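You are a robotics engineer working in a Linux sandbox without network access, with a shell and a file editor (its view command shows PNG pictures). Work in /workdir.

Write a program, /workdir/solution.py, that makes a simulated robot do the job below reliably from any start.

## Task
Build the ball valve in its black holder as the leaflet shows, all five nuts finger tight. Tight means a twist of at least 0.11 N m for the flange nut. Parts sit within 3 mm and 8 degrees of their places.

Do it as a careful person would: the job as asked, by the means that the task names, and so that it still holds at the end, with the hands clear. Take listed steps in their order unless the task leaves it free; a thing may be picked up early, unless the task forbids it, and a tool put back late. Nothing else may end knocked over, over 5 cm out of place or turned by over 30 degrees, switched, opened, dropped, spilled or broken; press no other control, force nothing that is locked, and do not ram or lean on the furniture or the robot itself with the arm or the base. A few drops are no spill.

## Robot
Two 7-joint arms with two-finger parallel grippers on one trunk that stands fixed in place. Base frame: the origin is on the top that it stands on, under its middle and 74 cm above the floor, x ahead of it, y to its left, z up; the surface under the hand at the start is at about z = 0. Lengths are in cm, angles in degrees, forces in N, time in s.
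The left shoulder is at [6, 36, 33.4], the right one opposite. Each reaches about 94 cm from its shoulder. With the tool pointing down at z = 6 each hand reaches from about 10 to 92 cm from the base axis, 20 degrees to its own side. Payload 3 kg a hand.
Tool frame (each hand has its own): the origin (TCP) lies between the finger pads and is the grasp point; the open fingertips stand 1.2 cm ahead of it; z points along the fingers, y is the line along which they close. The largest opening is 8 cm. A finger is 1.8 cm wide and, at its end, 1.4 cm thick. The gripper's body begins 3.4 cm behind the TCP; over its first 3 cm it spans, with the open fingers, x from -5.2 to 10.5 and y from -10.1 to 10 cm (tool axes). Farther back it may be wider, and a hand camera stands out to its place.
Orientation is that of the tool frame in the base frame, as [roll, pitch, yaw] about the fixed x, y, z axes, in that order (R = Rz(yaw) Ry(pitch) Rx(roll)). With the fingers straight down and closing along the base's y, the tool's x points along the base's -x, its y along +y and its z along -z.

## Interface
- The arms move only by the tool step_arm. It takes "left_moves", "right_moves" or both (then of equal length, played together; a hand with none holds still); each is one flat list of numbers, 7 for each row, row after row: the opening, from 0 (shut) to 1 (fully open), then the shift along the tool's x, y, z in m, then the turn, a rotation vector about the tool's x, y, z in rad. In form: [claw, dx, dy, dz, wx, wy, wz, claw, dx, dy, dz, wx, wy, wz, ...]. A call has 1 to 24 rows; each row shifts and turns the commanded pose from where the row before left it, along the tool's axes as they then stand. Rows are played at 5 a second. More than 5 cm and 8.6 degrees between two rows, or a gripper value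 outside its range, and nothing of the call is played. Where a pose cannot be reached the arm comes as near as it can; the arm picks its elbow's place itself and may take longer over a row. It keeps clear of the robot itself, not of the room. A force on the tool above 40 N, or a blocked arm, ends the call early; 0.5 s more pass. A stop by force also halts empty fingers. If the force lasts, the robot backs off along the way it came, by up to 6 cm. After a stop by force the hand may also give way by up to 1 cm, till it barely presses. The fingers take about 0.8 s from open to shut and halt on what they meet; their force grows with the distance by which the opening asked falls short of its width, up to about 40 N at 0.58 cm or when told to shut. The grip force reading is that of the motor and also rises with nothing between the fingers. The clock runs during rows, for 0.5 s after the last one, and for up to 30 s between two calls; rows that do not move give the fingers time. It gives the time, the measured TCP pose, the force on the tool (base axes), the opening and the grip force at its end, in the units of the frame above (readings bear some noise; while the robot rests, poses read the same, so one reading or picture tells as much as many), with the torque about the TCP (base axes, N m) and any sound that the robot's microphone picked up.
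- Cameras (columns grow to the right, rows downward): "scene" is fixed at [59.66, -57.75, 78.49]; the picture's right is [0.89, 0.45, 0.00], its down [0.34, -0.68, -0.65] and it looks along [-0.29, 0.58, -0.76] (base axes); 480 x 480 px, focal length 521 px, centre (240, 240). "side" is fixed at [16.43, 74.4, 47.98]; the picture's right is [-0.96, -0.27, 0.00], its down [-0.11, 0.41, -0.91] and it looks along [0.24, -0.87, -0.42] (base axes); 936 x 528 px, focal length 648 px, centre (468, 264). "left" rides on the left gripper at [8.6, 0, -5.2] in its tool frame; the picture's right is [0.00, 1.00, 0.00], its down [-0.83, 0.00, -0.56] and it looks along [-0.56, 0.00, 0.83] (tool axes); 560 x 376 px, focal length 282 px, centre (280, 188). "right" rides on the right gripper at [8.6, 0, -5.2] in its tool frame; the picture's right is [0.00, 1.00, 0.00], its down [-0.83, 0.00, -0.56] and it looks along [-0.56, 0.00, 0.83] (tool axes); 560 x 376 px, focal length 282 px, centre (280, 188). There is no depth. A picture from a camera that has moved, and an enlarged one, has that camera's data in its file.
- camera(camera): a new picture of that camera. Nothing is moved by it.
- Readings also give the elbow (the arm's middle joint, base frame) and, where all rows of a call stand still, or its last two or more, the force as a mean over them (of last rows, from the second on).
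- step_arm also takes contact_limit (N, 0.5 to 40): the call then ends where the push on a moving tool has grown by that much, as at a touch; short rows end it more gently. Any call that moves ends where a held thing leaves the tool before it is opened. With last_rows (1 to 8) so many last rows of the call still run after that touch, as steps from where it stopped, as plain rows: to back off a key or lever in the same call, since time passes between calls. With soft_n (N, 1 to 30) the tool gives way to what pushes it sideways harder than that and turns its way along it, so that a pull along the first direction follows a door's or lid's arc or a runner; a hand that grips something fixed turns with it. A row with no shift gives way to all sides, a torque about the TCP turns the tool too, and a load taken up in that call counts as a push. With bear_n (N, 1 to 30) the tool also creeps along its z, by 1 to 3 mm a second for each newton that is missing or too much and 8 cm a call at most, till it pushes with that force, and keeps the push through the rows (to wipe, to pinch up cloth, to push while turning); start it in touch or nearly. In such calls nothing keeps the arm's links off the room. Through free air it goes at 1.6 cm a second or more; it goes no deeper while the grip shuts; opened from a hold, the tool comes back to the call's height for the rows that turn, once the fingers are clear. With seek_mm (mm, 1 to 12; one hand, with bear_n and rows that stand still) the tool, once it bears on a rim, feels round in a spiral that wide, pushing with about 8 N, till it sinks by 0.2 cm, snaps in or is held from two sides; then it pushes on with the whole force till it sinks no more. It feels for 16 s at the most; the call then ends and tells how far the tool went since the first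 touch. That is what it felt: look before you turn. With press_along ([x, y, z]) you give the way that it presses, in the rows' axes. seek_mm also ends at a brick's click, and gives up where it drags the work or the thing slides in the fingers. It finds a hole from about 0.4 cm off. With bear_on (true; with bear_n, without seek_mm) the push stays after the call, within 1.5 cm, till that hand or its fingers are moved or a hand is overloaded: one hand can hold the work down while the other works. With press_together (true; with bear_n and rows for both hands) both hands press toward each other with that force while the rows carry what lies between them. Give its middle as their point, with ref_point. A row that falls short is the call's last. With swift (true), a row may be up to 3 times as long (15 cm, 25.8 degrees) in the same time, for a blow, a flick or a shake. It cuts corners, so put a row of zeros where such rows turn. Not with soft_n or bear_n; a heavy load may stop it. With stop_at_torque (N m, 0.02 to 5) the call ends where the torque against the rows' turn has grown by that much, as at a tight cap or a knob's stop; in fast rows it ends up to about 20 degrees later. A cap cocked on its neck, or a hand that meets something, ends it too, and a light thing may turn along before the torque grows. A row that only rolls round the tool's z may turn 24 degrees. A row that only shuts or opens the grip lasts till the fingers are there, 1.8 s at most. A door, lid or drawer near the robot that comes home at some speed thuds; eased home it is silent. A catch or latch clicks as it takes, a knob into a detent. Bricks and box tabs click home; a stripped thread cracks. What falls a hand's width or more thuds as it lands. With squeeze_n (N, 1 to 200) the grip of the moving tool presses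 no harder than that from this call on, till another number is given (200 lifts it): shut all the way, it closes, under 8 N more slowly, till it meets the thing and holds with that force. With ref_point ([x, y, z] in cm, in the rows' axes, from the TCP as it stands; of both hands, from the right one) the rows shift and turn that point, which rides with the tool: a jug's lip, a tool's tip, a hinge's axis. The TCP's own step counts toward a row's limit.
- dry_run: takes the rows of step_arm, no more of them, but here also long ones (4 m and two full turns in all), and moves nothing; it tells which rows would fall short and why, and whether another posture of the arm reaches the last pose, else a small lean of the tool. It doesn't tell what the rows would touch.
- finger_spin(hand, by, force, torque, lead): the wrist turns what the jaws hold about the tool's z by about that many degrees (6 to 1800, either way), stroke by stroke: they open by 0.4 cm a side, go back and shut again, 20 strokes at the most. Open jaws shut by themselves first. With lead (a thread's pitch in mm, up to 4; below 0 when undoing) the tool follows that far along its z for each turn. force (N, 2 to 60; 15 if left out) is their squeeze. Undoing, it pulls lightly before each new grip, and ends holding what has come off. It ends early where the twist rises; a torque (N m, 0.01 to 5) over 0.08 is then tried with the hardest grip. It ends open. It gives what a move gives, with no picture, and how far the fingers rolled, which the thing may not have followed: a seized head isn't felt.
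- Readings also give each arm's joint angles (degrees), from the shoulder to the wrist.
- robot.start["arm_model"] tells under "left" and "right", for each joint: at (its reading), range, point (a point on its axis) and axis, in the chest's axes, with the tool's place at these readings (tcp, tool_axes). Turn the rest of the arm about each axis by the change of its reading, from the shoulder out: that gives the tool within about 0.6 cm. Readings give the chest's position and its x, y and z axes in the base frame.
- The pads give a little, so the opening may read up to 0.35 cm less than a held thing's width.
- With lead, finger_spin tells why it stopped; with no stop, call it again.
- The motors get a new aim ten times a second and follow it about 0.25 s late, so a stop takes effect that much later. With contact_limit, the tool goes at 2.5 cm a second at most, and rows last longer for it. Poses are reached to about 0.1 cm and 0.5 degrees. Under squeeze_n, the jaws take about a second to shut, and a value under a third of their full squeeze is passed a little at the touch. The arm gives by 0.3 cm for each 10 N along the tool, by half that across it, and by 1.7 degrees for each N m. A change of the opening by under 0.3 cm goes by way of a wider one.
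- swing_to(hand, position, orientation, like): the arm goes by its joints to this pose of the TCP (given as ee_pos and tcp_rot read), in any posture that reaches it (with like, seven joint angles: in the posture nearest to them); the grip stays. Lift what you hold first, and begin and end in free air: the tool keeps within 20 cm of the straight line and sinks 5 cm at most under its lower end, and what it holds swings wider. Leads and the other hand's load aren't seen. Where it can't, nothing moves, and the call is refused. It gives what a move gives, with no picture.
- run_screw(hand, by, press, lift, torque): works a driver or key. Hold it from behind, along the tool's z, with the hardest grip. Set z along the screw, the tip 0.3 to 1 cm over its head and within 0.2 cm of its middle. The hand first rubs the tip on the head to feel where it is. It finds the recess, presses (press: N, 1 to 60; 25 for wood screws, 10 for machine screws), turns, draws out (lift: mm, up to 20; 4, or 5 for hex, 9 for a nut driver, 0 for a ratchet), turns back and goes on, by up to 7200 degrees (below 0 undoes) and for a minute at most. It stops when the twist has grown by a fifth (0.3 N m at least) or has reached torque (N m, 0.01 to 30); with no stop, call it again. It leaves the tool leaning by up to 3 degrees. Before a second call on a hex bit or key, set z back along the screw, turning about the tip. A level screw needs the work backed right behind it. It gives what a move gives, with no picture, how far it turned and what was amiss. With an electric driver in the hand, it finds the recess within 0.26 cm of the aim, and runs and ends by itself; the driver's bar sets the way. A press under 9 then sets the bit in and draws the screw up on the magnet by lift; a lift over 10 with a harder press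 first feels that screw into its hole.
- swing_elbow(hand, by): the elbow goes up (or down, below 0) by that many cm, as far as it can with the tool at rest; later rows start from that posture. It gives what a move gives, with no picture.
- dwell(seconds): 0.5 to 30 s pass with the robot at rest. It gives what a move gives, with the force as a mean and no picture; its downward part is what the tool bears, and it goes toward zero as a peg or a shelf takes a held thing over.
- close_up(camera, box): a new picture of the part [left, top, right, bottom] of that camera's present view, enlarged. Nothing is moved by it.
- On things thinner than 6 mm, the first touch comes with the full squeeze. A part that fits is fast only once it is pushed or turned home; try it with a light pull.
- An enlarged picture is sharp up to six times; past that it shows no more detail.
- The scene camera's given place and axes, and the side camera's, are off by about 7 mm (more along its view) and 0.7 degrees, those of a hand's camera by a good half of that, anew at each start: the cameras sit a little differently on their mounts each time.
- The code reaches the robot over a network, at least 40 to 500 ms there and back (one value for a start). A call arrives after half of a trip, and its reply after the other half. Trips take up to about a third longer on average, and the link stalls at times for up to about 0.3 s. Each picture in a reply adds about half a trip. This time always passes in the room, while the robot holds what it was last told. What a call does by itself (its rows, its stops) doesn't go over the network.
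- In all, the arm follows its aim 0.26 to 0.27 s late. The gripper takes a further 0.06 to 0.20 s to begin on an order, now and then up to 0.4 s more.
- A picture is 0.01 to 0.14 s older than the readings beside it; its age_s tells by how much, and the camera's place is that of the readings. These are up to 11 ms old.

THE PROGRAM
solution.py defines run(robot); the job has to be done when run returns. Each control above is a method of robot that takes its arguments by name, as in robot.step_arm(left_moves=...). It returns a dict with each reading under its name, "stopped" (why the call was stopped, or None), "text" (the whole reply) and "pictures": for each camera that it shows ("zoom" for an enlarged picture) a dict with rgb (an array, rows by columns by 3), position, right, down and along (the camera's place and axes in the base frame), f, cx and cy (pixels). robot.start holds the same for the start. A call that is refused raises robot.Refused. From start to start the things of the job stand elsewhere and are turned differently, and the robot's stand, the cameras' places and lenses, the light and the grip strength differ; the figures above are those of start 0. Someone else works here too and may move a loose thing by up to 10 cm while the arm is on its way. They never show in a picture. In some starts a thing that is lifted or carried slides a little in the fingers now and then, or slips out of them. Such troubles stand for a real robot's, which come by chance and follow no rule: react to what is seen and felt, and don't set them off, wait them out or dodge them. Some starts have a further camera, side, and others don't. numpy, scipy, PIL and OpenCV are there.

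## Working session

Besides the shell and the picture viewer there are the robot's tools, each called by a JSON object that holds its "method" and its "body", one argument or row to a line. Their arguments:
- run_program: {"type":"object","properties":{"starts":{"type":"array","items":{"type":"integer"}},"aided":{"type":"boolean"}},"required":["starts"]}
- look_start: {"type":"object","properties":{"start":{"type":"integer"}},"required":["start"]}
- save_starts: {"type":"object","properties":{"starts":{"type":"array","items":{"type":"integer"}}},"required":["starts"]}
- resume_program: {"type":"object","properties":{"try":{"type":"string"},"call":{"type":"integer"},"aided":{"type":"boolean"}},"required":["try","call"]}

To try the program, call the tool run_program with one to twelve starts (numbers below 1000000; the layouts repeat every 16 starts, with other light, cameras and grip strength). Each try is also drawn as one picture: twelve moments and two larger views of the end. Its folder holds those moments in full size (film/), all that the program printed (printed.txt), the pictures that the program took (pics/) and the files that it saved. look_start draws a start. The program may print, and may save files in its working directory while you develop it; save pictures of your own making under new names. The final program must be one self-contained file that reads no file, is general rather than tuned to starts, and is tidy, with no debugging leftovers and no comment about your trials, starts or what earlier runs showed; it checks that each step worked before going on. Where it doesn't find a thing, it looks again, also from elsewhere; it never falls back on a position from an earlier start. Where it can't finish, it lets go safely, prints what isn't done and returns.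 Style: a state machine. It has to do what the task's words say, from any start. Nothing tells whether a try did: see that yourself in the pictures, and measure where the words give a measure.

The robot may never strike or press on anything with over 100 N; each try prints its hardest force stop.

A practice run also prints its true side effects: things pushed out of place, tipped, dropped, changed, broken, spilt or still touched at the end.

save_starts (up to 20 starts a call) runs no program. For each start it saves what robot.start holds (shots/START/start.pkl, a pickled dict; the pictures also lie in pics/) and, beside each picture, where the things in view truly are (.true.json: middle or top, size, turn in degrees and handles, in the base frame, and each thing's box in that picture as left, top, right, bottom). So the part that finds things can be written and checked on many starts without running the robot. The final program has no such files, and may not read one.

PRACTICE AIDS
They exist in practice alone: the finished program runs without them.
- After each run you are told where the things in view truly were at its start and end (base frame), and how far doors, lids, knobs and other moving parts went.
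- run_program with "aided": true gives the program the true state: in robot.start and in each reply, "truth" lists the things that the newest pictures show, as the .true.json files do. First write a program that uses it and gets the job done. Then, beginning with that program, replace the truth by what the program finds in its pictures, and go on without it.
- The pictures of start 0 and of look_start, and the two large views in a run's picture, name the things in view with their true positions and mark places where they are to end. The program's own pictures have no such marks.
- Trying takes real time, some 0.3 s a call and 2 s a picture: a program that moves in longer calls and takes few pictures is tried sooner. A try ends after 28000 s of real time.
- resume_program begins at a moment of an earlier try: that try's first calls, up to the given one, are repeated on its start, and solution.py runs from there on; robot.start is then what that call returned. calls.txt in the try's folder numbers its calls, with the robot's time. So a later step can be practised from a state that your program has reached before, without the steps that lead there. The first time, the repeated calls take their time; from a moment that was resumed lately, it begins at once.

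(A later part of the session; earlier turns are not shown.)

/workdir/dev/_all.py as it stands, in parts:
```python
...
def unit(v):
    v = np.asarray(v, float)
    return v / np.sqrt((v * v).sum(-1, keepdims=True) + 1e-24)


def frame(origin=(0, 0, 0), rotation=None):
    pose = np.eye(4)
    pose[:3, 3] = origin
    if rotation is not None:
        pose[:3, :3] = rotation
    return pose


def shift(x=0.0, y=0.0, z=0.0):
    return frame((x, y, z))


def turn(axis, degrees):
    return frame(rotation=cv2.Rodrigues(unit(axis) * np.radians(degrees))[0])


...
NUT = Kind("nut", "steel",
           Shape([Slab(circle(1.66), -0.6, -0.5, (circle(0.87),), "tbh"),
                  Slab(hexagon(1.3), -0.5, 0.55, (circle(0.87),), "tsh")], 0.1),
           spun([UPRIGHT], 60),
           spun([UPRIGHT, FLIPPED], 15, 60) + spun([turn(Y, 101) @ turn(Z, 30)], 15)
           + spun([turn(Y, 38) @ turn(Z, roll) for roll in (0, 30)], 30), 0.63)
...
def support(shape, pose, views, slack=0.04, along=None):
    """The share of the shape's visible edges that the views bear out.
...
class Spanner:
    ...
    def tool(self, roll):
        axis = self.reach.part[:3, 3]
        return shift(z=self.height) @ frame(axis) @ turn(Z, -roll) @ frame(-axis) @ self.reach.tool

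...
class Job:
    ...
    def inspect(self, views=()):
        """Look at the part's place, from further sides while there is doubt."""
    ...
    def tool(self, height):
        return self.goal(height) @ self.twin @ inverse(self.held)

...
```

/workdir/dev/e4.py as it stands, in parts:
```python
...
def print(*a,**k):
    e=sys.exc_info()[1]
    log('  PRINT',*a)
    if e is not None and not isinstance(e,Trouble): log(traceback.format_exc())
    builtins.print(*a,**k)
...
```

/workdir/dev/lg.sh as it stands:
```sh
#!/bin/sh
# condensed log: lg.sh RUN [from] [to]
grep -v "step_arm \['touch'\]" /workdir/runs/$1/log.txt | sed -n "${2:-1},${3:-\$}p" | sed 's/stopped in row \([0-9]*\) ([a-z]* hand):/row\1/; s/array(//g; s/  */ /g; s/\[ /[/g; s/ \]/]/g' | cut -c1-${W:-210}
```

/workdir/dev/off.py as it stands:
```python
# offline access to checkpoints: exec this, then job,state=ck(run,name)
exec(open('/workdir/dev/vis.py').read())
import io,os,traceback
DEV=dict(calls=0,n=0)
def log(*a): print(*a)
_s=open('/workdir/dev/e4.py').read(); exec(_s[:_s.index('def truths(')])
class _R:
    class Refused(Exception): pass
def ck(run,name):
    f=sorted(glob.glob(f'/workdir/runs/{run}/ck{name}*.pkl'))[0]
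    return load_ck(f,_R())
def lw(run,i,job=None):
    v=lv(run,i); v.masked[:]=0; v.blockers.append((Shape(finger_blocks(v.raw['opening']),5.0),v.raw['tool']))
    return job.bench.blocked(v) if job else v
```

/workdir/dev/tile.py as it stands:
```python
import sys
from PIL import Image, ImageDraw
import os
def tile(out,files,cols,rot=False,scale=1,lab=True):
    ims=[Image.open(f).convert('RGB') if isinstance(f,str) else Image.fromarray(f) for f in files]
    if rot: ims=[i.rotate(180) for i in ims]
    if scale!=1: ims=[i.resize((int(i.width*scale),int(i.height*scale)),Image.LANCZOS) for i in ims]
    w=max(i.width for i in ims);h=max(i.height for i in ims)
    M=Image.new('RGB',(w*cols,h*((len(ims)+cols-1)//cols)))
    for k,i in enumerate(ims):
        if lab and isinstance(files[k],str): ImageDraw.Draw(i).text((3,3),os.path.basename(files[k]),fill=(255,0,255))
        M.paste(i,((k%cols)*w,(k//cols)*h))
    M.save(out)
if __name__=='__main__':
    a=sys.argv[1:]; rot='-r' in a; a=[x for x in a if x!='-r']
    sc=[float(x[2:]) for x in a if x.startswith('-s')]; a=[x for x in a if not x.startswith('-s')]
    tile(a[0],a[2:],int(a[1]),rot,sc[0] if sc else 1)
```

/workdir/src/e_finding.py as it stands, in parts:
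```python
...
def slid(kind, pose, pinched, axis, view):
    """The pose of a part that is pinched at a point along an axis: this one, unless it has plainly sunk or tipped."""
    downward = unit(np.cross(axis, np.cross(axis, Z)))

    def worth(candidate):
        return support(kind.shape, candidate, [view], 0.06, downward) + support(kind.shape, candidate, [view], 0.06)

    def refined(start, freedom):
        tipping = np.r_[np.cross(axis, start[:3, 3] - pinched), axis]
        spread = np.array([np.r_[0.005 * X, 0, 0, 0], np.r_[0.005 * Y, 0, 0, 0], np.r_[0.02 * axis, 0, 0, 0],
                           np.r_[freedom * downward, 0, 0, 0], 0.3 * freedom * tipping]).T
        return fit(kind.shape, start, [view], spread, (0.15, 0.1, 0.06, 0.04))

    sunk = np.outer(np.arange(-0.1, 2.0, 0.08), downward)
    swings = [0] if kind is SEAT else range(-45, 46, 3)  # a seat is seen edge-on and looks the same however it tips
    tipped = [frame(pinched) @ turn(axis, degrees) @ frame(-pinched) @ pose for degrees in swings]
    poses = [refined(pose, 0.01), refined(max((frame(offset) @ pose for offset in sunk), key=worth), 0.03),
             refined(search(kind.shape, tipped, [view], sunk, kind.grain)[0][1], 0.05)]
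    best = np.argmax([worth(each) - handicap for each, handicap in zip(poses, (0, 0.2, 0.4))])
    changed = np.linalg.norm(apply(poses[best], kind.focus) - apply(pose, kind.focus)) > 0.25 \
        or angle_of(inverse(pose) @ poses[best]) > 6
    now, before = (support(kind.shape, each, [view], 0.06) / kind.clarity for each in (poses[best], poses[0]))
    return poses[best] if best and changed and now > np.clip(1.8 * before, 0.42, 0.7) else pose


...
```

```bash
cd /workdir; cat > /tmp/b.py <<'E'
exec(open('/workdir/dev/off.py').read())
j,_=ck('029_start79','0763'); 
held1=j.held
v=lw('029_start79',204,j); tool=v.raw['tool']
print([ (t['centre'],t['tilt'],t['yaw']) for t in v.raw['truth'] if 'nut' in t['name'] and np.linalg.norm(t['centre']-tool[:3,3])<3])
held0=turn(Y,-39.2)@held1; held0[:3,3]=[0.04,0,1.01]
before=tool@held0; axis=tool[:3,1]
down=unit(np.cross(axis,np.cross(axis,Z)))
for d in np.arange(-0.4,0.2,0.05):
    c=frame(d*down)@before
    print('%.2f'%d,'%.2f %.2f'%(support(NUT.shape,c,[v],0.06,down),support(NUT.shape,c,[v],0.06)))
c=tool@held1; print('tipped %.2f %.2f'%(support(NUT.shape,c,[v],0.06,down),support(NUT.shape,c,[v],0.06)))
v5=lw('029_start79',205,j); t5=v5.raw['tool']
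for h in (held1,shift(z=-0.2)@held0): print('%.2f %.2f'%(support(NUT.shape,t5@h,[v5],0.06,down),support(NUT.shape,t5@h,[v5],0.06)))
print(inspect.getsource(draw) if 0 else '')
E
export OMP_NUM_THREADS=1; python3 /tmp/b.py; grep -n "^def " dev/vis.py; grep -h "held v\|gripped" runs/029_start*/log.txt | grep -A1 "gripped 1.2" | grep -v "^--" | paste - - | awk '{print $4, $6,$7,$8,$10,$11,$12, $(NF-2),$(NF-1),$NF}' | head -50
```

```text
[([29.6, -36.6, 5.1], 0, 79.0)]
-0.40 0.47 0.48
-0.35 0.71 0.68
-0.30 0.87 0.80
-0.25 0.78 0.73
-0.20 0.62 0.61
-0.15 0.53 0.51
-0.10 0.44 0.42
-0.05 0.35 0.31
-0.00 0.34 0.29
0.05 0.24 0.22
0.10 0.15 0.16
0.15 0.19 0.19
0.20 0.24 0.21
tipped 0.76 0.70
0.55 0.52
0.69 0.65

8:def load(f,mount=None):
10:def draw(v,items,k=1,crop=None):
17:def dimfit(mk,d,T,views,spread,reaches=(.4,.3,.2,.12,.08,.06,.05,.04,.04),fixed=(),sd=.1):
36:def lv(run,i):
42:def bench(s):
1.24 [0.04 0.04 0.01] [ 0.01 -0.04 0. 1. ]
1.22 [-0.01 0.01 0.01] [0.02 0.07 0.02] [-0. -0. 1.]
1.23 [0. 0.02 0.01] [ 0.04 -0.01 [-0.1 0. 1.1]
1.26 [ 0. -0. err [ 0.01 [-0.1 0.1 0.9]
1.22 [0. 0.01 0. err [ 0.02 [-0.2 0. 1.1]
1.28 [-0. -0. -0.01] [-0.01 -0.01 0.05] 0.2 -0. 0.9]
1.27 [-0.01 -0.02 -0.06] [ 0.03 -0.01 0.1 -0. 0.9]
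1.23 [-0. -0.01 0.01] [-0. 0.06 0.03] [0. 0. 0.9]
1.26 [-0.01 -0. -0.01] [ 0.03 0.04 [0. 0. 1.]
1.23 [-0.02 -0.01 0.02] [0.01 0.05 0.08] -0.1 1. ]
1.23 [ 0.01 -0.02 err [-0.02 0.07 -0. 1. ]
1.21 [-0.01 -0. 0.02] [-0.05 -0.02 -0.13] [3.4 3.4 4.3]
1.26 [ 0.01 -0. err [-0.1 0.05 0.1 -0. 0.9]
1.29 [-0.01 0. -0.01] [-0.01 0.08 -0.05] [0. 0. 1.]
1.26 [-0.01 -0. -0.01] [-0.07 0.03 0.1 [-0. -0. 0.9]
1.26 [ 0. -0. err [-0.07 -0.03 [-0.4 -0.1 1.1]
1.25 [ 0. -0. err [0.05 0.03 [-0.4 0.1 0.9]
1.26 [ 0. -0.03 err [ 0.01 [-0.1 -0. 1.1]
1.26 [-0.01 -0.02 0.03] [0.03 0.01 0. -0. 1. ]
1.25 [-0.01 -0.01 0.03] [ 0.01 0.02 [0. 0. 1.]
1.29 [ 0.01 -0. err [ 0.05 0. 1. ]
1.26 [-0. -0.01 0.03] [-0.02 -0. -0.02] [-0. -0. 1.]
1.26 [ 0.01 0. ] err [-0.03 [0.1 0. 0.9]
1.25 [ 0.01 -0. err [ 0.04 [-0.1 0. 1.2]
1.28 [-0.01 -0.01 0.02] [ 0.06 -0. [-0.1 0. 0.9]
1.28 [ 0. -0. err [-0.02 0.05 [-0.4 -0.1 1.1]
1.26 [ 0.02 0. ] err [ 0.1 1. ]
1.23 [-0. -0.01 -0.03] [ 0.01 0.1 [-0. -0. 1.]
1.25 [-0. 0.01 -0.02] [-0.05 0.05 -0.04] [-0. 0. 1.]
1.25 [0.01 0. 0.04] [-0.02 0.01 -0.04] [-0.1 -0. 1.1]
1.24 [0.05 0.02 0.05] [ 0.09 -0.01 [-0.1 -0. 1.1]
1.25 [-0.02 0. -0.06] [-0.03 0.01 -0.01] [-0. 0. 0.8]
1.26 [-0. -0. 0.] [-0.05 0.06 0.03] -0. 1. ]
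1.27 [ 0.02 -0.01 err [-0.04 -0.01 0. 1. ]
```

```bash
cd /workdir; sed -i 's/np.arange(-0.1, 2.0, 0.08), downward/np.arange(-0.42, 2.0, 0.08), downward/' src/e_finding.py; for f in runs/02[2-9]_start*/log.txt; do awk -v f=$f '/^\[[0-9]+ [0-9]+s\] [A-Z_]+ /{st=$3" "$4} /held thing left/{print f, $1,$2, st, $0}' $f; done | sed 's/runs\///; s/\/log.txt//; s/; the commanded pose is now the measured one//' | cut -c1-170; echo; grep -h PRINT runs/02[2-9]_start*/log.txt | sed 's/.*PRINT //' | grep -v "^left\|built" | sort | uniq -c | sort -rn
```

```text
022_start22 [329 589s] PICK gasket [329 589s]    ! step_arm ['head pan, tilt: [6.2, 61.6]', 'stopped in row 4 (right hand): the held thing left the tool']
022_start26 [245 471s] CARRY gasket [245 471s]    ! step_arm ['stopped in row 20 (right hand): the held thing left the tool']
022_start31 [125 238s] PUT_DOWN seat [125 238s]    ! swing_to ['heard: thud, thud', 'stopped (left hand): the held thing left the tool']
023_start32 [772 1662s] PICK lever [772 1662s]    ! step_arm ['stopped in row 1 (left hand): the held thing left the tool']
023_start36 [233 366s] PICK gasket [233 366s]    ! step_arm ['stopped in row 4 (left hand): the held thing left the tool']
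023_start44 [237 421s] CARRY gasket [237 421s]    ! step_arm ['stopped in row 8 (right hand): the held thing left the tool']
025_start49 [378 704s] PUT_DOWN nut [378 704s]    ! step_arm ['heard: thud', 'stopped in row 12 (right hand): the held thing left the tool']
025_start54 [308 596s] PUT_DOWN gasket [308 596s]    ! step_arm ['heard: thud', 'stopped in row 20 (right hand): the held thing left the tool']
025_start55 [245 393s] PICK gasket [245 393s]    ! step_arm ['stopped in row 4 (left hand): the held thing left the tool']
025_start63 [223 445s] PUT_DOWN ball [223 445s]    ! step_arm ['left hand out of reach, approached as far as the arm can: row 1 (row 1: the arm would meet the other arm; 
029_start79 [426 865s] CARRY thrust [426 865s]    ! step_arm ['stopped in row 12 (right hand): the held thing left the tool']

     17 nut: it cannot be reached
     15 nut: no nut is to be seen
     12 steel washer: it cannot be reached
     11 lever: it cannot be reached
      7 seat: no seat is to be seen
      7 gasket: it slipped out
      6 ball: it cannot be reached
      5 gland bush: it has moved
      5 gasket: there is no place to lay it
      4 gasket: the grip missed
      3 nut: it has moved
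      3 lever: the fingers met something
      3 gasket: no gasket is to be seen
      3 ball: the grip missed
      2 seat: it slipped out
      2 nut: the grip missed
      2 gasket: it has moved
      2 ball: it slipped out
      1 thrust washer: it slipped out
      1 steel washer: the grip missed
      1 steel washer: no steel washer is to be seen
      1 steel washer: it slipped out
      1 seat: its place cannot be reached
      1 seat: it has moved
      1 packing ring: it has moved
      1 nut: it slipped out
      1 nut: it is not in its place
      1 lever: it slipped out
      1 lever: it has moved
      1 gasket: the fingers met something
      1 gasket: it has shifted in the fingers
      1 gasket: it does not go in
```

```bash
cd /workdir; W=250 sh dev/lg.sh 029_start79 | grep -v "head pan" | awk 'NR<=200' | grep -v "nut v\|spin\|tighten\|stem \[" | cut -c1-230 | sed -n '22,135p'
```

```text
[134 247s] FIND seat cpu 57 real 293 rss 315
[141 258s] examine seat True [41, 42, 43] [-22.96 -6.57 2.48] yaw 178.9 tilt 2.4 {'seat': 0.87} | seat [-23. -6.5 2.7] y0 t0
[141 258s] PICK seat cpu 59 real 301 rss 315
[146 277s] approach 4 #0 right cost 2.1 lean 12 yaw 44 lift 0.00 w 0.62
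[151 283s] shut -> 0.62 G 36 [0.1, 0.9, 0.5]
[151 283s] gripped 0.62 refit [-0.01 -0. -0.03] err [0.01 -0.02 -0.1] F [0.1, 0.9, 0.5]
[154 285s] held v45 same [-0.4 -0. 2.18] open 0.62 | [-0.5 0. 1.9]
[154 285s] CARRY seat cpu 60 real 317 rss 315
[158 291s] held v46 same [-0.4 -0. 2.18] open 0.62 | [-0.4 0. 1.9]
[158 291s] INSERT seat cpu 60 real 323 rss 315
[161 298s] in h 1.43 off [-0.1 -0.07] F [-0.2, -0.5, 1.3] T [-0.05, 0.01, 0.0]
[162 300s] CHECK seat cpu 60 real 331 rss 315
[166 302s] placed [47, 48] [1.83 0.02 4.01] yaw 0.6 tilt 0.5 h 0.01 merit 1.17 | seat [1.9 0. 4.] y0 t0
[166 302s] TICK_OFF seat cpu 60 real 333 rss 315
[166 302s] FIND ball cpu 61 real 333 rss 315
[176 325s] REFUSED swing_to left [-13.5 -13.7 33.] it found no way there; nothing moved
[185 338s] examine ball True [49, 50] [-16.95 -25.03 2.39] yaw -167.3 tilt 0.0 {'ball': 1.09} | ball [-17. -25.1 5.8] y12 t0
[185 338s] PICK ball cpu 63 real 353 rss 315
[185 338s] REFUSED swing_to left [2.1 -14.9 33.] it found no way there; nothing moved
[189 351s] REFUSED swing_to left [2.1 -14.9 33.] it found no way there; nothing moved
[193 362s] REFUSED swing_to left [2.1 -14.9 33.] it found no way there; nothing moved
[194 363s] REFUSED swing_to left [2.1 -14.9 33.] it found no way there; nothing moved
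[198 372s] approach 4 None
[203 382s] approach 6 #0 left cost 2.6 lean 35 yaw 178 lift 0.00 w 1.19
[208 387s] shut -> 1.13 G 37 [-0.5, -0.6, 0.0]
[208 387s] gripped 1.13 refit [0.01 0.01 -0.02] err [-0.04 0.06 0.08] F [-0.5, -0.6, 0.0]
[211 390s] held v52 same [3.13 0. 5.05] open 1.13 | [1.1 -0. 2.2]
[211 390s] PUT_DOWN ball cpu 67 real 382 rss 315
[223 416s] survey 145 gask1.17(-32,5) leve1.24(29,5) bonn1.05(-7,-14) glan0.98(11,2) pack0.90(7,-12) nut1.08(45,-10) nut1.04(18,-1) stee0.97(-20,6) nut1.10(31,-5) thru0.73(-17,1) nut0.89(-24,-11) nut1.11(34,-20) nut0.79(25,-33) nu
[223 416s] PRINT ball: it slipped out
[223 416s] RECOVER ball cpu 71 real 402 rss 331
[223 416s] FIND ball cpu 71 real 402 rss 331
[227 424s] examine ball False [55, 56] [24.89 -33.48 1.2] yaw 45.0 tilt 0.0 {'ball': 0.59, 'nut': 0.61, 'packin': 0.5, 'steel ': 0.5} | 
[231 431s] examine ball False [57, 58] [17.79 -20.97 0.56] yaw 80.1 tilt 180.0 {'nut': 1.0} | nut [17.8 -21. 0.6] y124 t0
[243 454s] REFUSED swing_to right [-11.2 -5.9 37.] it found no way there; nothing moved
[265 494s] survey 960 ball0.80(-31,-6) gask1.12(-32,5) leve1.14(27,4) bonn1.06(-7,-14) glan1.08(11,1) pack1.00(7,-12) nut1.06(34,-20) nut1.05(44,-10) nut1.03(18,-2) nut0.98(18,-21) stee0.95(-20,6) thru0.86(-17,1) nut1.05(31,-6) nu
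[275 542s] examine ball False [73, 74] [-31. -6.5 3.19] yaw 45.0 tilt 0.0 {'ball': 0.47} | 
[279 551s] REFUSED swing_to right [-12.3 -1.8 33.] it found no way there; nothing moved
[281 553s] REFUSED swing_to right [-12.3 -1.8 33.] it found no way there; nothing moved
[293 574s] examine ball False [] [-36.38 -25.16 1.2] yaw 45.0 tilt 0.0 {'ball': 0.51, 'thrust': 0.38, 'nut': 0.57, 'packin': 0.48, 'gland ': 0.22, 'steel ': 0.38} | 
[299 584s] examine ball False [75, 76] [28.25 6.57 1.2] yaw 45.0 tilt 0.0 {'ball': 0.35} | 
[349 678s] REFUSED swing_to left [-18.9 11.1 37.] it found no way there; nothing moved
[360 696s] survey 1536 ball0.80(-31,-6) gask1.09(-32,5) leve1.34(29,5) bonn1.06(-8,-14) glan1.07(11,1) pack1.05(7,-12) nut0.70(25,-34) nut0.99(44,-10) nut0.98(31,-5) nut0.90(34,-20) nut1.07(18,-21) nut1.03(18,-1) thru0.89(-17,1) s
[370 745s] examine ball False [100, 101] [-31. -6.5 3.19] yaw 45.0 tilt 0.0 {'ball': 0.36} | 
[376 759s] examine ball True [102, 103, 104] [24.66 -33.27 1.76] yaw 26.0 tilt 98.5 {'ball': 0.9} | 
[376 759s] PICK ball cpu 186 real 679 rss 342
[379 771s] approach 1 #0 right cost 4.0 lean 43 yaw -104 lift 0.27 w 1.19
[384 777s] shut -> 1.15 G 36 [0.1, 0.1, -0.8]
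[384 777s] gripped 1.15 refit [-0. -0.01 0.02] err [0.03 -0.01 0.] F [0.1, 0.1, -0.8]
[387 780s] held v106 same [4.26 0. 3.91] open 1.15 | [1.4 -0. 2.]
[387 780s] CARRY ball cpu 186 real 689 rss 342
[392 792s] held v107 same [4.26 0. 3.91] open 1.15 | [1.4 -0. 2.1]
[392 792s] INSERT ball cpu 187 real 697 rss 342
[395 800s] NOT IN h 3.11 off [0. 0.1] F [0.6, -0.2, -1.7] T [0.0, -0.02, -0.01]
[397 803s] held v108 same [4.26 0. 3.91] open 1.15 | [1.4 -0. 2.1]
[400 810s] NOT IN h 2.94 off [0.04 -0.06] F [0.8, -0.6, -0.2] T [-0.02, -0.03, -0.01]
[401 832s] ! step_arm ['the right tool went since the first touch: [-0.19, -0.2, -0.29]']
[401 832s] in h -0.07 off [-0.09 -0.16] F [3.0, 2.0, 2.7] T [0.14, -0.09, -0.02]
[402 834s] CHECK ball cpu 188 real 729 rss 342
[406 837s] placed [109, 110] [0.03 -0.06 4.01] yaw 0.3 tilt 0.7 h 0.01 merit 1.15 | 
[406 837s] TICK_OFF ball cpu 188 real 731 rss 342
[406 837s] FIND thrust washer cpu 188 real 731 rss 359
[413 847s] examine thrust washer True [111, 112] [-16.49 0.99 1.72] yaw -155.0 tilt 0.0 {'thrust': 1.11} | thrust [-16.5 1. 1.8] y0 t0
[413 847s] PICK thrust washer cpu 189 real 737 rss 359
[416 853s] approach 6 #0 right cost 1.3 lean 8 yaw -110 lift 0.00 w 2.20
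[421 859s] shut -> 2.12 G 36 [0.8, -0.5, -0.3]
[421 859s] gripped 2.12 refit [0.01 -0. 0.01] err [-0.04 -0.03 -0.03] F [0.8, -0.5, -0.3]
[424 861s] held v114 same [0.14 0. 0.78] open 2.12 | [0.1 0. 0.7]
[424 861s] CARRY thrust washer cpu 190 real 745 rss 359
[426 865s] ! step_arm ['row12 the held thing left the tool; the commanded pose is now the measured one']
[438 890s] survey 145 gask1.09(-32,5) leve1.34(29,5) nut0.99(44,-10) nut0.98(31,-5) nut0.90(34,-20) nut1.07(18,-21) nut1.03(18,-1) stee0.81(50,39) gask1.15(-32,5) bonn1.19(-7,-15) glan0.98(11,2) stee1.07(-20,5) nut0.73(-16,1)
[438 890s] PRINT thrust washer: it slipped out
[438 890s] RECOVER thrust washer cpu 200 real 769 rss 361
[438 890s] FIND thrust washer cpu 200 real 769 rss 361
[442 907s] REFUSED swing_to left [-14.8 7.9 37.] it found no way there; nothing moved
[444 909s] REFUSED swing_to left [-14.8 7.9 37.] it found no way there; nothing moved
[482 984s] survey 960 stee0.81(50,39) gask1.18(-32,5) leve1.06(26,4) bonn1.13(-6,-15) pack1.03(7,-12) nut0.88(34,-20) nut1.08(18,-21) glan0.96(11,1) nut1.08(45,-10) stee1.06(-20,5) nut0.99(17,-1) nut1.03(31,-5)
[494 1036s] REFUSED swing_to right [-16.8 -6.5 37.] it found no way there; nothing moved
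[494 1036s] REFUSED swing_to right [-18.2 -6.4 37.] it found no way there; nothing moved
[496 1038s] REFUSED swing_to right [-18.2 -6.4 37.] it found no way there; nothing moved
[543 1131s] REFUSED swing_to left [-20.7 9.3 37.] it found no way there; nothing moved
[549 1140s] survey 1536 gask1.16(-31,5) leve1.29(27,4) bonn0.98(-7,-14) glan1.09(11,2) pack0.92(7,-12) nut1.07(18,-1) nut1.02(45,-10) nut1.08(34,-20) nut1.04(31,-5) stee0.97(-20,6) nut1.11(18,-21) pack0.79(64,-30) thru1.18(-10,3)
[553 1177s] examine thrust washer True [156, 157] [-9.76 1.73 0.12] yaw 175.0 tilt 0.0 {'thrust': 1.13} | thrust [-9.8 1.7 0.2] y-6 t0
[553 1177s] PICK thrust washer cpu 292 real 992 rss 361
[558 1192s] approach 4 #0 left cost 2.5 lean 4 yaw -50 lift 0.31 w 2.20
[564 1199s] shut -> 2.12 G 35 [-1.9, -0.5, 5.8]
[564 1199s] gripped 2.12 refit [-0.01 -0.01 -0.03] err [0.02 -0.08 -0.17] F [-1.9, -0.5, 5.8]
[567 1201s] held v159 same [0.06 0. 1.23] open 2.08 | [0. 0. 1.2]
[567 1201s] CARRY thrust washer cpu 293 real 1004 rss 361
[571 1207s] held v160 same [0.06 0. 1.23] open 2.08 | [0.1 0. 1.1]
[571 1207s] INSERT thrust washer cpu 293 real 1008 rss 361
[576 1218s] in h 2.67 off [0.03 0.09] F [-0.1, -1.6, -0.3] T [0.01, -0.02, -0.04]
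[577 1219s] CHECK thrust washer cpu 293 real 1016 rss 361
[581 1222s] placed [162, 163] [0.01 -0.13 6.02] yaw -0.0 tilt 0.3 h 0.02 merit 0.86 | thrust [0. -0.2 6.] y-21 t0
[581 1222s] TICK_OFF thrust washer cpu 293 real 1018 rss 361
[581 1222s] FIND gasket cpu 294 real 1018 rss 362
[589 1243s] examine gasket True [164, 165] [-31.71 4.8 1.48] yaw 176.9 tilt 7.3 {'gasket': 1.0} | gasket [-31.7 4.8 1.5] y-2 t8
[589 1243s] PICK gasket cpu 295 real 1029 rss 362
[592 1255s] approach 2 #0 right cost 2.8 lean 13 yaw -48 lift 0.00 w 5.60
[593 1255s] PRINT gasket: it has moved
[593 1255s] RECOVER gasket cpu 297 real 1036 rss 362
[593 1255s] FIND gasket cpu 297 real 1036 rss 362
[598 1263s] examine gasket True [167, 168] [-29.81 3.33 0.93] yaw 45.4 tilt 0.0 {'gasket': 1.02} | gasket [-29.8 3.3 0.9] y45 t0
[598 1263s] PICK gasket cpu 298 real 1041 rss 362
[601 1269s] approach 1 #0 right cost 1.9 lean 0 yaw -180 lift 0.30 w 5.60
[607 1276s] shut -> 5.53 G 36 [-0.5, 0.0, 3.8]
[607 1276s] gripped 5.53 refit [0. -0.01 -0.] err [0.06 -0.1 -0.15] F [-0.5, 0.0, 3.8]
[610 1278s] held v170 same [2.94 -0. 1.15] open 5.53 | [3. 0.1 1.2]
[610 1278s] CARRY gasket cpu 299 real 1051 rss 362
[614 1285s] held v171 same [2.94 -0. 1.15] open 5.53 | [3. 0. 1.2]
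[614 1285s] INSERT gasket cpu 300 real 1056 rss 362
[617 1290s] NOT IN h 2.29 off [0. 0.01] F [1.3, 0.0, -0.6] T [0.0, 0.01, 0.0]
[619 1292s] held v172 same [2.94 -0. 1.15] open 5.53 | [3. 0. 1.1]
[622 1300s] in h 0.00 off [-0.05 -0.02] F [-0.2, 1.3, 1.4] T [-0.06, -0.02, 0.02]
```

```bash
cd /workdir; sed -n 1,200p src/e_finding.py; sed -n '1,/^def fit/p' src/d_vision.py
```

```text
def calibrate(views, holder):
    """Find each hand camera's true mount and the holder's pose from each hand's views of the holder."""
    hands = list(views)
    guesses = [holder @ turn(Z, degrees) for degrees in (-3, -1.5, 0, 1.5, 3)]
    marks = HOLDER.rims[0, ::5]
    seen = {}
    for view in itertools.chain(*views.values()):
        view.pose = view.reported
        pose = search(HOLDER, guesses, [view], grid(2.0, 0.15), 0.15)[0][1]
        pose = fit(HOLDER_MARKS, pose, [view], (0.3, 0.3, 0.6, 1, 1, 1), (0.25, 0.15, 0.1))
        seen[view] = view.project(apply(pose, marks))
    spread = np.r_[1, 1, 0, 0, 0, 0.05, np.tile(np.repeat([0.5, 0.01], 3), len(hands))]
    steps, guess = np.zeros(len(spread)), holder
    for reach in (None, None, 0.15, 0.1, 0.07, 0.05, 0.05):
        blocks = []
        for k, hand in enumerate(hands):
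            for view in views[hand]:
                view.pose = view.reported @ nudged(np.eye(4), steps[6 * k + 6:6 * k + 12])
                limit = max(2.5, (reach or 0.3) * view.scale(holder[:3, 3]))
                if reach:
                    points, pixels, normals = view.model_edges(HOLDER_MARKS, holder)
                    offsets, worth = view.match(pixels, normals, limit)
                else:
                    points, normals = np.repeat(apply(holder, marks), 2, axis=0), np.tile(np.eye(2), (len(marks), 1))
                    offsets = (seen[view] - view.project(points[::2])).ravel()
                    worth = np.ones(len(points))
                gain = view.sensitivity(points, normals)
                slopes = np.zeros((len(points), len(spread)))
                slopes[:, :6] = np.c_[gain, np.cross(points - holder[:3, 3], gain)]
                slopes[:, 6 * k + 6:6 * k + 12] = -np.c_[gain @ view.pose[:3, :3],
                                                         np.cross(points - view.eye, gain) @ view.pose[:3, :3]]
                blocks.append(np.c_[np.c_[slopes, offsets] / limit, worth])
        rows = np.vstack(blocks)
        slopes, offsets, worth = rows[:, :-2], rows[:, -2], rows[:, -1]
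        steps = spread * robust_solve(slopes * spread, offsets + slopes @ steps, worth, offsets * bool(reach))
        holder = nudged(guess, steps[:6])
    return {hand: nudged(np.eye(4), steps[6 * k + 6:6 * k + 12]) for k, hand in enumerate(hands)}, holder


def locate(kind, views, point, radius, ground, earlier=None):
    """The pose of a part of this kind near the point, and the merit of that find; thorough if there is an earlier one."""
    thorough = earlier is not None
    radius += 0.25 * min(kind.reach - 1, 3)
    heights = np.arange(0, 1.7, 2.5 * kind.grain) if len(views) > 1 else (0.0, 0.8)
    floor = ground.height(point + grid(radius + 1, 1.0)).min()
    poses = [shift(*point[:2], floor - kind.lowest(rest)) @ rest for rest in kind.rests]
    spread = (0.2, 0.2, 0.3, 12, 12, 12) if len(views) > 1 else (0.2, 0.2, 0.1, 4, 4, 12)
    leaders = [earlier] * thorough
    for band in ([0.0], [0.8], heights) if thorough else (heights,):
        offsets = grid(radius, kind.grain * (2 if len(band) > 1 else 1.2), band)
        found = search(kind.shape, poses, views, offsets, 1.5 * kind.grain)
        tilts = [round(tilt_of(pose)) for _, pose in found]
        leaders += [pose for k, (_, pose) in enumerate(found) if k < 3 or tilts[k] not in tilts[:k]]
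    pose, worth = best_fit(kind, leaders, views, spread)
    if thorough:
        poses = [frame(pose[:3, 3], rest[:3, :3]) for rest in kind.rests] + [pose @ roll for roll in spun([UPRIGHT], 10, 180)]
        found = search(kind.shape, poses, views, grid(0.3, 0.06, (-0.1, 0, 0.1)), 0.6 * kind.grain)
        pose, worth = best_fit(kind, [pose] + [each for _, each in found[:4]], views, spread)
    return pose, worth


def best_fit(kind, poses, views, spread):
    reaches = kind.grain * np.array([3, 2.2, 1.5, 1, 0.7])
    fits = [fit(kind.shape, pose, views, spread, reaches) for pose in poses]
    return max(((pose, merit(kind, pose, views)) for pose in fits), key=lambda entry: entry[1])


def merit(kind, pose, views):
    """About 1 where the views show such a part in that pose, and well under 0.7 where they do not."""
    shown = max(view.shows(apply(pose, kind.shape.rims[0, ::3])).mean() for view in views)
    worth = support(kind.shape, pose, views) / kind.clarity * min(1.0, shown / 0.35)
    return worth if has_colour(kind, pose, views) else 0.6 * worth


def has_colour(kind, pose, views):
    """Whether the part's faces have its colour.  Brass may flare up white, and steel mirrors anything."""
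    points, _, sides, faces = kind.shape.rims
    skin, normals = points - 0.18 * sides, faces
    if kind is SEAT:  # it is mostly seen edge-on
        skin, normals = np.vstack([skin, points - 0.25 * faces]), np.vstack([faces, sides])
    shades, shares = [], []
    for view in views:
        eye = apply(inverse(pose), view.eye)
        facing = (unit(eye - skin) * normals).sum(1) > 0.3 * (kind is SEAT)
        inner = apply(pose, skin[facing & ~kind.shape.hides(skin, eye) if kind is SEAT else facing])
        outer = pose[:3, 3] + np.pad(circle(2 * kind.reach + 1).sample(0.5)[0], ((0, 0), (0, 1)))
        inner, outer = (view.rgb_at(spots[view.shows(spots)]) for spots in (inner, outer))
        if len(inner) > 5:
            around = np.median(outer.sum(1) if len(outer) > 5 else inner.sum(1))
            if kind.colour == "black":
                around = max(around, np.median(view.rgb[::8, ::8].sum(-1)))
            shades.append(np.median(inner.sum(1)) / around)
            shares.append({name: pixels.mean() for name, pixels in view.colours(inner).items()})
    if not shades:
        return False
    strongest = {name: max(share[name] for share in shares) for name in shares[0]}
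    if kind.colour in strongest:
        return strongest[kind.colour] > 0.3 or (kind.colour == "brass" and min(shades) > 1.25)
    tints = [max(share.values()) for share in shares]
    if (np.mean(tints) if kind.colour == "white" else max(tints)) > 0.5:
        return False
    return (max(shades) < 0.75) == (kind.colour == "black") or kind in (NUT, BALL)


def settled(kind, pose, views, ground):
    """The pose made exact if the part plainly rests on a level surface, or at least reaches down to one."""
    under = ground.height(apply(pose, kind.shape.rims[0]))
    floor = min(np.unique(under), key=lambda z: abs(z - kind.lowest(pose)))
    needed = merit(kind, pose, views) - 0.12
    if kind.reach < 3 and np.ptp(np.minimum(under, 0.8)) < 0.1:  # small parts leave much doubt as to their height
        needed = min(needed, 0.76)
    up = max(((rest @ twin)[2, :3] for rest in kind.stable for twin in kind.twins), key=lambda up: up @ pose[2, :3])
    for tilt in (align(pose[:3, :3] @ up, Z), UPRIGHT):
        resting = frame(pose[:3, 3], (tilt @ pose)[:3, :3])
        resting[2, 3] += floor - kind.lowest(resting)
        if angle_of(tilt) < 20 / np.sqrt(kind.reach) and distance(resting, pose) < 0.3:
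            resting, worth = best_fit(kind, [resting], views, (0.2, 0.2, 0.02, 0, 0, 10))
            if worth > needed:
                return resting
    return pose


def slid(kind, pose, pinched, axis, view):
    """The pose of a part that is pinched at a point along an axis: this one, unless it has plainly sunk or tipped."""
    downward = unit(np.cross(axis, np.cross(axis, Z)))

    def worth(candidate):
        return support(kind.shape, candidate, [view], 0.06, downward) + support(kind.shape, candidate, [view], 0.06)

    def refined(start, freedom):
        tipping = np.r_[np.cross(axis, start[:3, 3] - pinched), axis]
        spread = np.array([np.r_[0.005 * X, 0, 0, 0], np.r_[0.005 * Y, 0, 0, 0], np.r_[0.02 * axis, 0, 0, 0],
                           np.r_[freedom * downward, 0, 0, 0], 0.3 * freedom * tipping]).T
        return fit(kind.shape, start, [view], spread, (0.15, 0.1, 0.06, 0.04))

    sunk = np.outer(np.arange(-0.42, 2.0, 0.08), downward)
    swings = [0] if kind is SEAT else range(-45, 46, 3)  # a seat is seen edge-on and looks the same however it tips
    tipped = [frame(pinched) @ turn(axis, degrees) @ frame(-pinched) @ pose for degrees in swings]
    poses = [refined(pose, 0.01), refined(max((frame(offset) @ pose for offset in sunk), key=worth), 0.03),
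             refined(search(kind.shape, tipped, [view], sunk, kind.grain)[0][1], 0.05)]
    best = np.argmax([worth(each) - handicap for each, handicap in zip(poses, (0, 0.2, 0.4))])
    changed = np.linalg.norm(apply(poses[best], kind.focus) - apply(pose, kind.focus)) > 0.25 \
        or angle_of(inverse(pose) @ poses[best]) > 6
    now, before = (support(kind.shape, each, [view], 0.06) / kind.clarity for each in (poses[best], poses[0]))
    return poses[best] if best and changed and now > np.clip(1.8 * before, 0.42, 0.7) else pose


def blobs(view, colour, least_area, height):
    """The middles of the patches of this colour that are at least so many square cm, the largest first."""
    mask = view.colours(cv2.blur(view.rgb, (3, 3)))[colour].astype(np.uint8) & (1 - view.masked)
    _, _, stats, middles = cv2.connectedComponentsWithStats(cv2.morphologyEx(mask, cv2.MORPH_CLOSE, np.ones((5, 5))))
    points = view.on_level(middles[1:], height)
    areas = stats[1:, cv2.CC_STAT_AREA] / np.array([view.scale(point) ** 2 for point in points])
    return [points[k] for k in np.argsort(-areas) if areas[k] > least_area]


def knots(view):
    """Points of the table round which edges run every way, each with its strength."""
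    scale = view.scale(view.on_level(view.centre, 1.0))
    zoom = min(1.0, round(10 / scale, 1))
    gx, gy = view.gradients(0.9, zoom)
    damping = 1 / (np.sqrt((gx * gx + gy * gy).sum(-1)) + 3)
    xx, xy, yy = (cv2.GaussianBlur((a * b).sum(-1) * damping, (0, 0), 0.7 * scale * zoom)
                  for a, b in ((gx, gx), (gx, gy), (gy, gy)))
    strength = (xx + yy) / 2 - np.hypot((xx - yy) / 2, xy)
    peaks = (strength == ndimage.maximum_filter(strength, int(1.1 * scale * zoom) | 1)) & (strength > 1.2)
    points = view.on_level((np.argwhere(peaks)[:, ::-1] + 0.5) / zoom - 0.5, 1.2)
    shown = view.shows(points, 8)
    return list(zip(strength[peaks][shown], points[shown]))


@dataclass(eq=False)
class Spot:
    """Something that lies about: for each kind that it might be, its pose and the merit of that guess."""
    point: np.ndarray
    guesses: dict
    views: list = field(default_factory=list)  # the close views, once it has been examined

    LUMP = Shape([Slab(circle(1.5), -0.6, 0.4)])

    @property
    def kind(self):
        best = max(self.guesses, key=self.merit)
        return best if self.merit(best) > 0.7 else None

    @property
    def pose(self):
        return frame(self.point) if self.kind is None else self.guesses[self.kind][0]

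    @property
    def body(self):
        return self.LUMP if self.kind is None else self.kind.shape, self.pose

    def merit(self, kind):
        return self.guesses[kind][1] if kind in self.guesses else 0.0

    def promise(self, kind):
        return 1.6 * self.merit(kind) - 0.6 * max(map(self.merit, self.guesses))

    def covers(self, point, margin):
# ---------------------------------------------------------------- pictures and edge fitting


class View:
    """A picture and its camera's pose.

    Pixels that bulky things cover are masked out; blockers are bodies close to what is looked at.
    """

    def __init__(self, picture, mount=None):
        self.rgb = np.ascontiguousarray(picture["rgb"])
        self.f = picture["f"]
        self.centre = np.array([picture["cx"], picture["cy"]]) - 0.5
        axes = np.column_stack([picture["right"], picture["down"], picture["along"]])
        self.reported = frame(picture["position"], Rotation.from_matrix(axes).as_matrix())
        self.pose = self.reported if mount is None else self.reported @ mount
        self.size = np.array(self.rgb.shape[1::-1])
        self.masked = np.zeros(self.rgb.shape[:2], np.uint8)
        self.blockers = []
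        self._gradients, self._responses = {}, {}

    @property
    def eye(self):
        return self.pose[:3, 3]

    def project(self, points):
        local = (np.asarray(points, float) - self.eye) @ self.pose[:3, :3]
        return local[..., :2] / np.maximum(local[..., 2:], 1e-3) * self.f + self.centre

    def ray(self, pixels):
        xy = (np.asarray(pixels, float) - self.centre) / self.f
        return np.concatenate([xy, np.ones_like(xy[..., :1])], axis=-1) @ self.pose[:3, :3].T

    def on_level(self, pixels, z):
        ray = self.ray(pixels)
        return self.eye + ray * (z - self.eye[2]) / np.minimum(ray[..., 2:], -1e-3)

    def scale(self, point):
        """Pixels to the cm at a point."""
        return self.f / max((point - self.eye) @ self.pose[:3, 2], 1.0)

    def silhouette(self, slabs, pose):
        covered = np.zeros_like(self.masked)
        for slab in slabs:
            points = apply(pose, slab.hull())
            ahead = (points - self.eye) @ self.pose[:3, 2]
            if ahead.max() > 1:
                farthest = points[np.argmax(ahead)]
                share = np.clip((ahead.max() - 1) / np.maximum(ahead.max() - ahead, 1e-6), 0, 1)
                pixels = self.project(farthest + share[:, None] * (points - farthest))
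                cv2.fillConvexPoly(covered, cv2.convexHull(np.round(pixels).astype(np.int32)), 1)
        return covered

    def mask(self, slabs, pose, margin=0):
        """Mask what the slabs cover, and so many pixels round it."""
        self.masked |= cv2.dilate(self.silhouette(slabs, pose), np.ones((2 * margin + 1,) * 2, np.uint8))

    def shows(self, points, margin=3):
        pixels = self.project(points)
        shown = ((pixels > margin) & (pixels < self.size - 1 - margin)).all(-1)
        shown[shown] = self.masked[tuple(pixels[shown].astype(int).T[::-1])] == 0
        for shape, pose in self.blockers:
            back = inverse(pose)
            shown[shown] = ~shape.hides(apply(back, points[shown]), apply(back, self.eye))
        return shown

    def without(self, shape, others=()):
        """The same picture with this shape no longer among the blockers, and with further ones."""
        view = copy.copy(self)
        view.blockers = [body for body in self.blockers if body[0] is not shape] + list(others)
        return view

    def rgb_at(self, points):
        return self.rgb[tuple(np.round(self.project(points)).astype(int).T[::-1])].astype(np.float32)

    def colours(self, rgb):
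        """Which of these pixels of the picture are plainly green, red or of brass."""
        sample = self.rgb[::8, ::8].astype(np.float32) + 6
        red, green, blue = np.moveaxis(rgb.astype(np.float32) + 6, -1, 0)
        blue = blue * np.clip(np.median(sample[..., 1] / sample[..., 2]), 0.8, 1.15)
        is_red = (red > 1.7 * green) & (green < 1.35 * blue)
        return {"green": (green > 1.15 * blue) & (green > 1.25 * red),
                "red": is_red,
                "brass": (red > 1.35 * blue) & (red > 0.85 * green) & ~is_red}

    def gradients(self, blur, zoom=1.0):
        image = np.sqrt(self.rgb.astype(np.float32) + 8) * 20
        image = cv2.GaussianBlur(cv2.resize(image, None, fx=zoom, fy=zoom, interpolation=cv2.INTER_AREA), (0, 0), blur)
        return [cv2.Sobel(image, cv2.CV_32F, *order) * (blur / 8) for order in ((1, 0), (0, 1))]

    def responses(self, zoom):
        """For eight directions, how surely (in per cent) an edge runs across each pixel of the shrunken picture."""
        if zoom not in self._responses:
            gx, gy = self.gradients(0.9, zoom)
            xx, xy, yy = (gx * gx).sum(-1), (gx * gy).sum(-1), (gy * gy).sum(-1)
            maps = []
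            for angle in np.arange(8) * np.pi / 8:
                c, s = float(np.cos(angle)), float(np.sin(angle))
                strength = np.sqrt(np.maximum(4 * (c * c * xx + 2 * c * s * xy + s * s * yy) - 3 * (xx + yy), 0))
                worth = strength / (strength + 6)
                maps.append(np.pad(worth - 0.5 * cv2.blur(worth, (9, 9)), 1))
            self._responses[zoom] = np.round(100 * np.array(maps)).astype(np.int8)
        return self._responses[zoom]

    def sweep(self, shape, pose, offsets, grain):
        """The summed edge response of the shape at each offset from the pose, and its number of points."""
        points, _, normals = self.model_edges(shape, pose, rough=True)
        step = len(points) // 120 + 1
        zoom = min(1.0, round(1 / (grain * self.scale(pose[:3, 3])), 1) or 0.1)
        maps = self.responses(zoom)
        direction = np.round(np.arctan2(normals[::step, 1], normals[::step, 0]) * 8 / np.pi).astype(int) % 8
        local = ((points[::step] - self.eye) @ self.pose[:3, :3]).astype(np.float32)
        moved = (offsets @ self.pose[:3, :3]).astype(np.float32)
        gain = np.float32(self.f * zoom) / np.maximum(local[:, 2, None] + moved[:, 2], 1)
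        column, row = (np.clip((local[:, k, None] + moved[:, k]) * gain + float((self.centre[k] + 0.5) * zoom + 1),
                               0, maps.shape[2 - k] - 1).astype(np.int32) for k in (0, 1))
        index = (direction[:, None].astype(np.int32) * maps.shape[1] + row) * maps.shape[2] + column
        return maps.take(index).sum(0, dtype=np.int16) * (step / 100), len(points)

    def edge_strength(self, pixels, normals, blur):
        """The contrast across the normals at these pixels (n, k, 2), less that along them."""
        if blur not in self._gradients:
            self._gradients[blur] = self.gradients(blur)
        gx, gy = (cv2.remap(g, pixels.astype(np.float32), None, cv2.INTER_LINEAR) for g in self._gradients[blur])
        nx, ny = normals[:, 0, None, None], normals[:, 1, None, None]
        across = ((gx * nx + gy * ny) ** 2).sum(-1)
        along = ((gy * nx - gx * ny) ** 2).sum(-1)
        return np.sqrt(np.maximum(across - 3 * along, 0))

    def model_edges(self, shape, pose, rough=False):
        """The shape's edge points that show here, their pixels and their normals in the picture."""
        eye = apply(inverse(pose), self.eye)
        points, tangents = shape.sketch(eye) if rough and np.linalg.norm(eye) > 25 else shape.edges(eye)
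        points, tangents = apply(pose, points), tangents @ pose[:3, :3].T
        shown = self.shows(points)
        points, tangents = points[shown], tangents[shown]
        pixels = self.project(points)
        direction = unit(self.project(points + 0.01 * tangents) - pixels)
        return points, pixels, direction[:, ::-1] * [1, -1]

    def match(self, pixels, normals, reach):
        """For each model edge, the offset of the likeliest picture edge within reach, and its weight."""
        blur = 1.0 if reach < 8 else 1.6
        offsets = np.linspace(-reach, reach, 2 * int(np.ceil(reach / blur * 1.5)) + 1)
        strength = self.edge_strength(pixels[:, None] + offsets[:, None] * normals[:, None], normals, blur)
        before, here, after = strength[:, :-2], strength[:, 1:-1], strength[:, 2:]
        worth = here / (here + 6) * (here > before) * (here >= after) * (here > 0.8)
        best = np.argmax(worth * np.exp(-(offsets[1:-1] / reach) ** 2), axis=1)
        rows = np.arange(len(pixels))
        a, b, c = before[rows, best], here[rows, best], after[rows, best]
        fine = np.clip((c - a) / (2 * np.maximum(2 * b - a - c, 1e-6)), -0.5, 0.5)
        return offsets[best + 1] + fine * (offsets[1] - offsets[0]), worth[rows, best]

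    def sensitivity(self, points, normals):
        """How many pixels each edge moves along its normal per cm that its point moves."""
        local = (points - self.eye) @ self.pose[:3, :3]
        inward = -(normals * local[:, :2]).sum(1) / local[:, 2]
        return np.c_[normals, inward] * (self.f / local[:, 2:]) @ self.pose[:3, :3].T


def grid(radius, step, heights=(0.0,)):
    """Offsets that fill a level disc at each of the heights."""
    ticks = np.arange(-round(radius / step), round(radius / step) + 1) * step
    offsets = np.array(list(itertools.product(ticks, ticks, heights)))
    return offsets[np.hypot(offsets[:, 0], offsets[:, 1]) <= radius + step / 2]


def search(shape, poses, views, offsets, grain):
    """Each pose moved by the offset that best puts its edges on those in the views; the best comes first."""
    found = []
    for pose in poses:
        sums, counts = zip(*(view.sweep(shape, pose, offsets, grain) for view in views))
        scores = (np.sum(sums, axis=0) - 0.1 * sum(counts)) / np.sqrt(sum(counts) + 20)
        found.append((float(scores.max()), frame(offsets[np.argmax(scores)]) @ pose))
    return sorted(found, key=lambda entry: -entry[0])


def fit(shape, pose, views, spread, reaches=(0.3, 0.2, 0.12, 0.07, 0.05), prior=None):
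```

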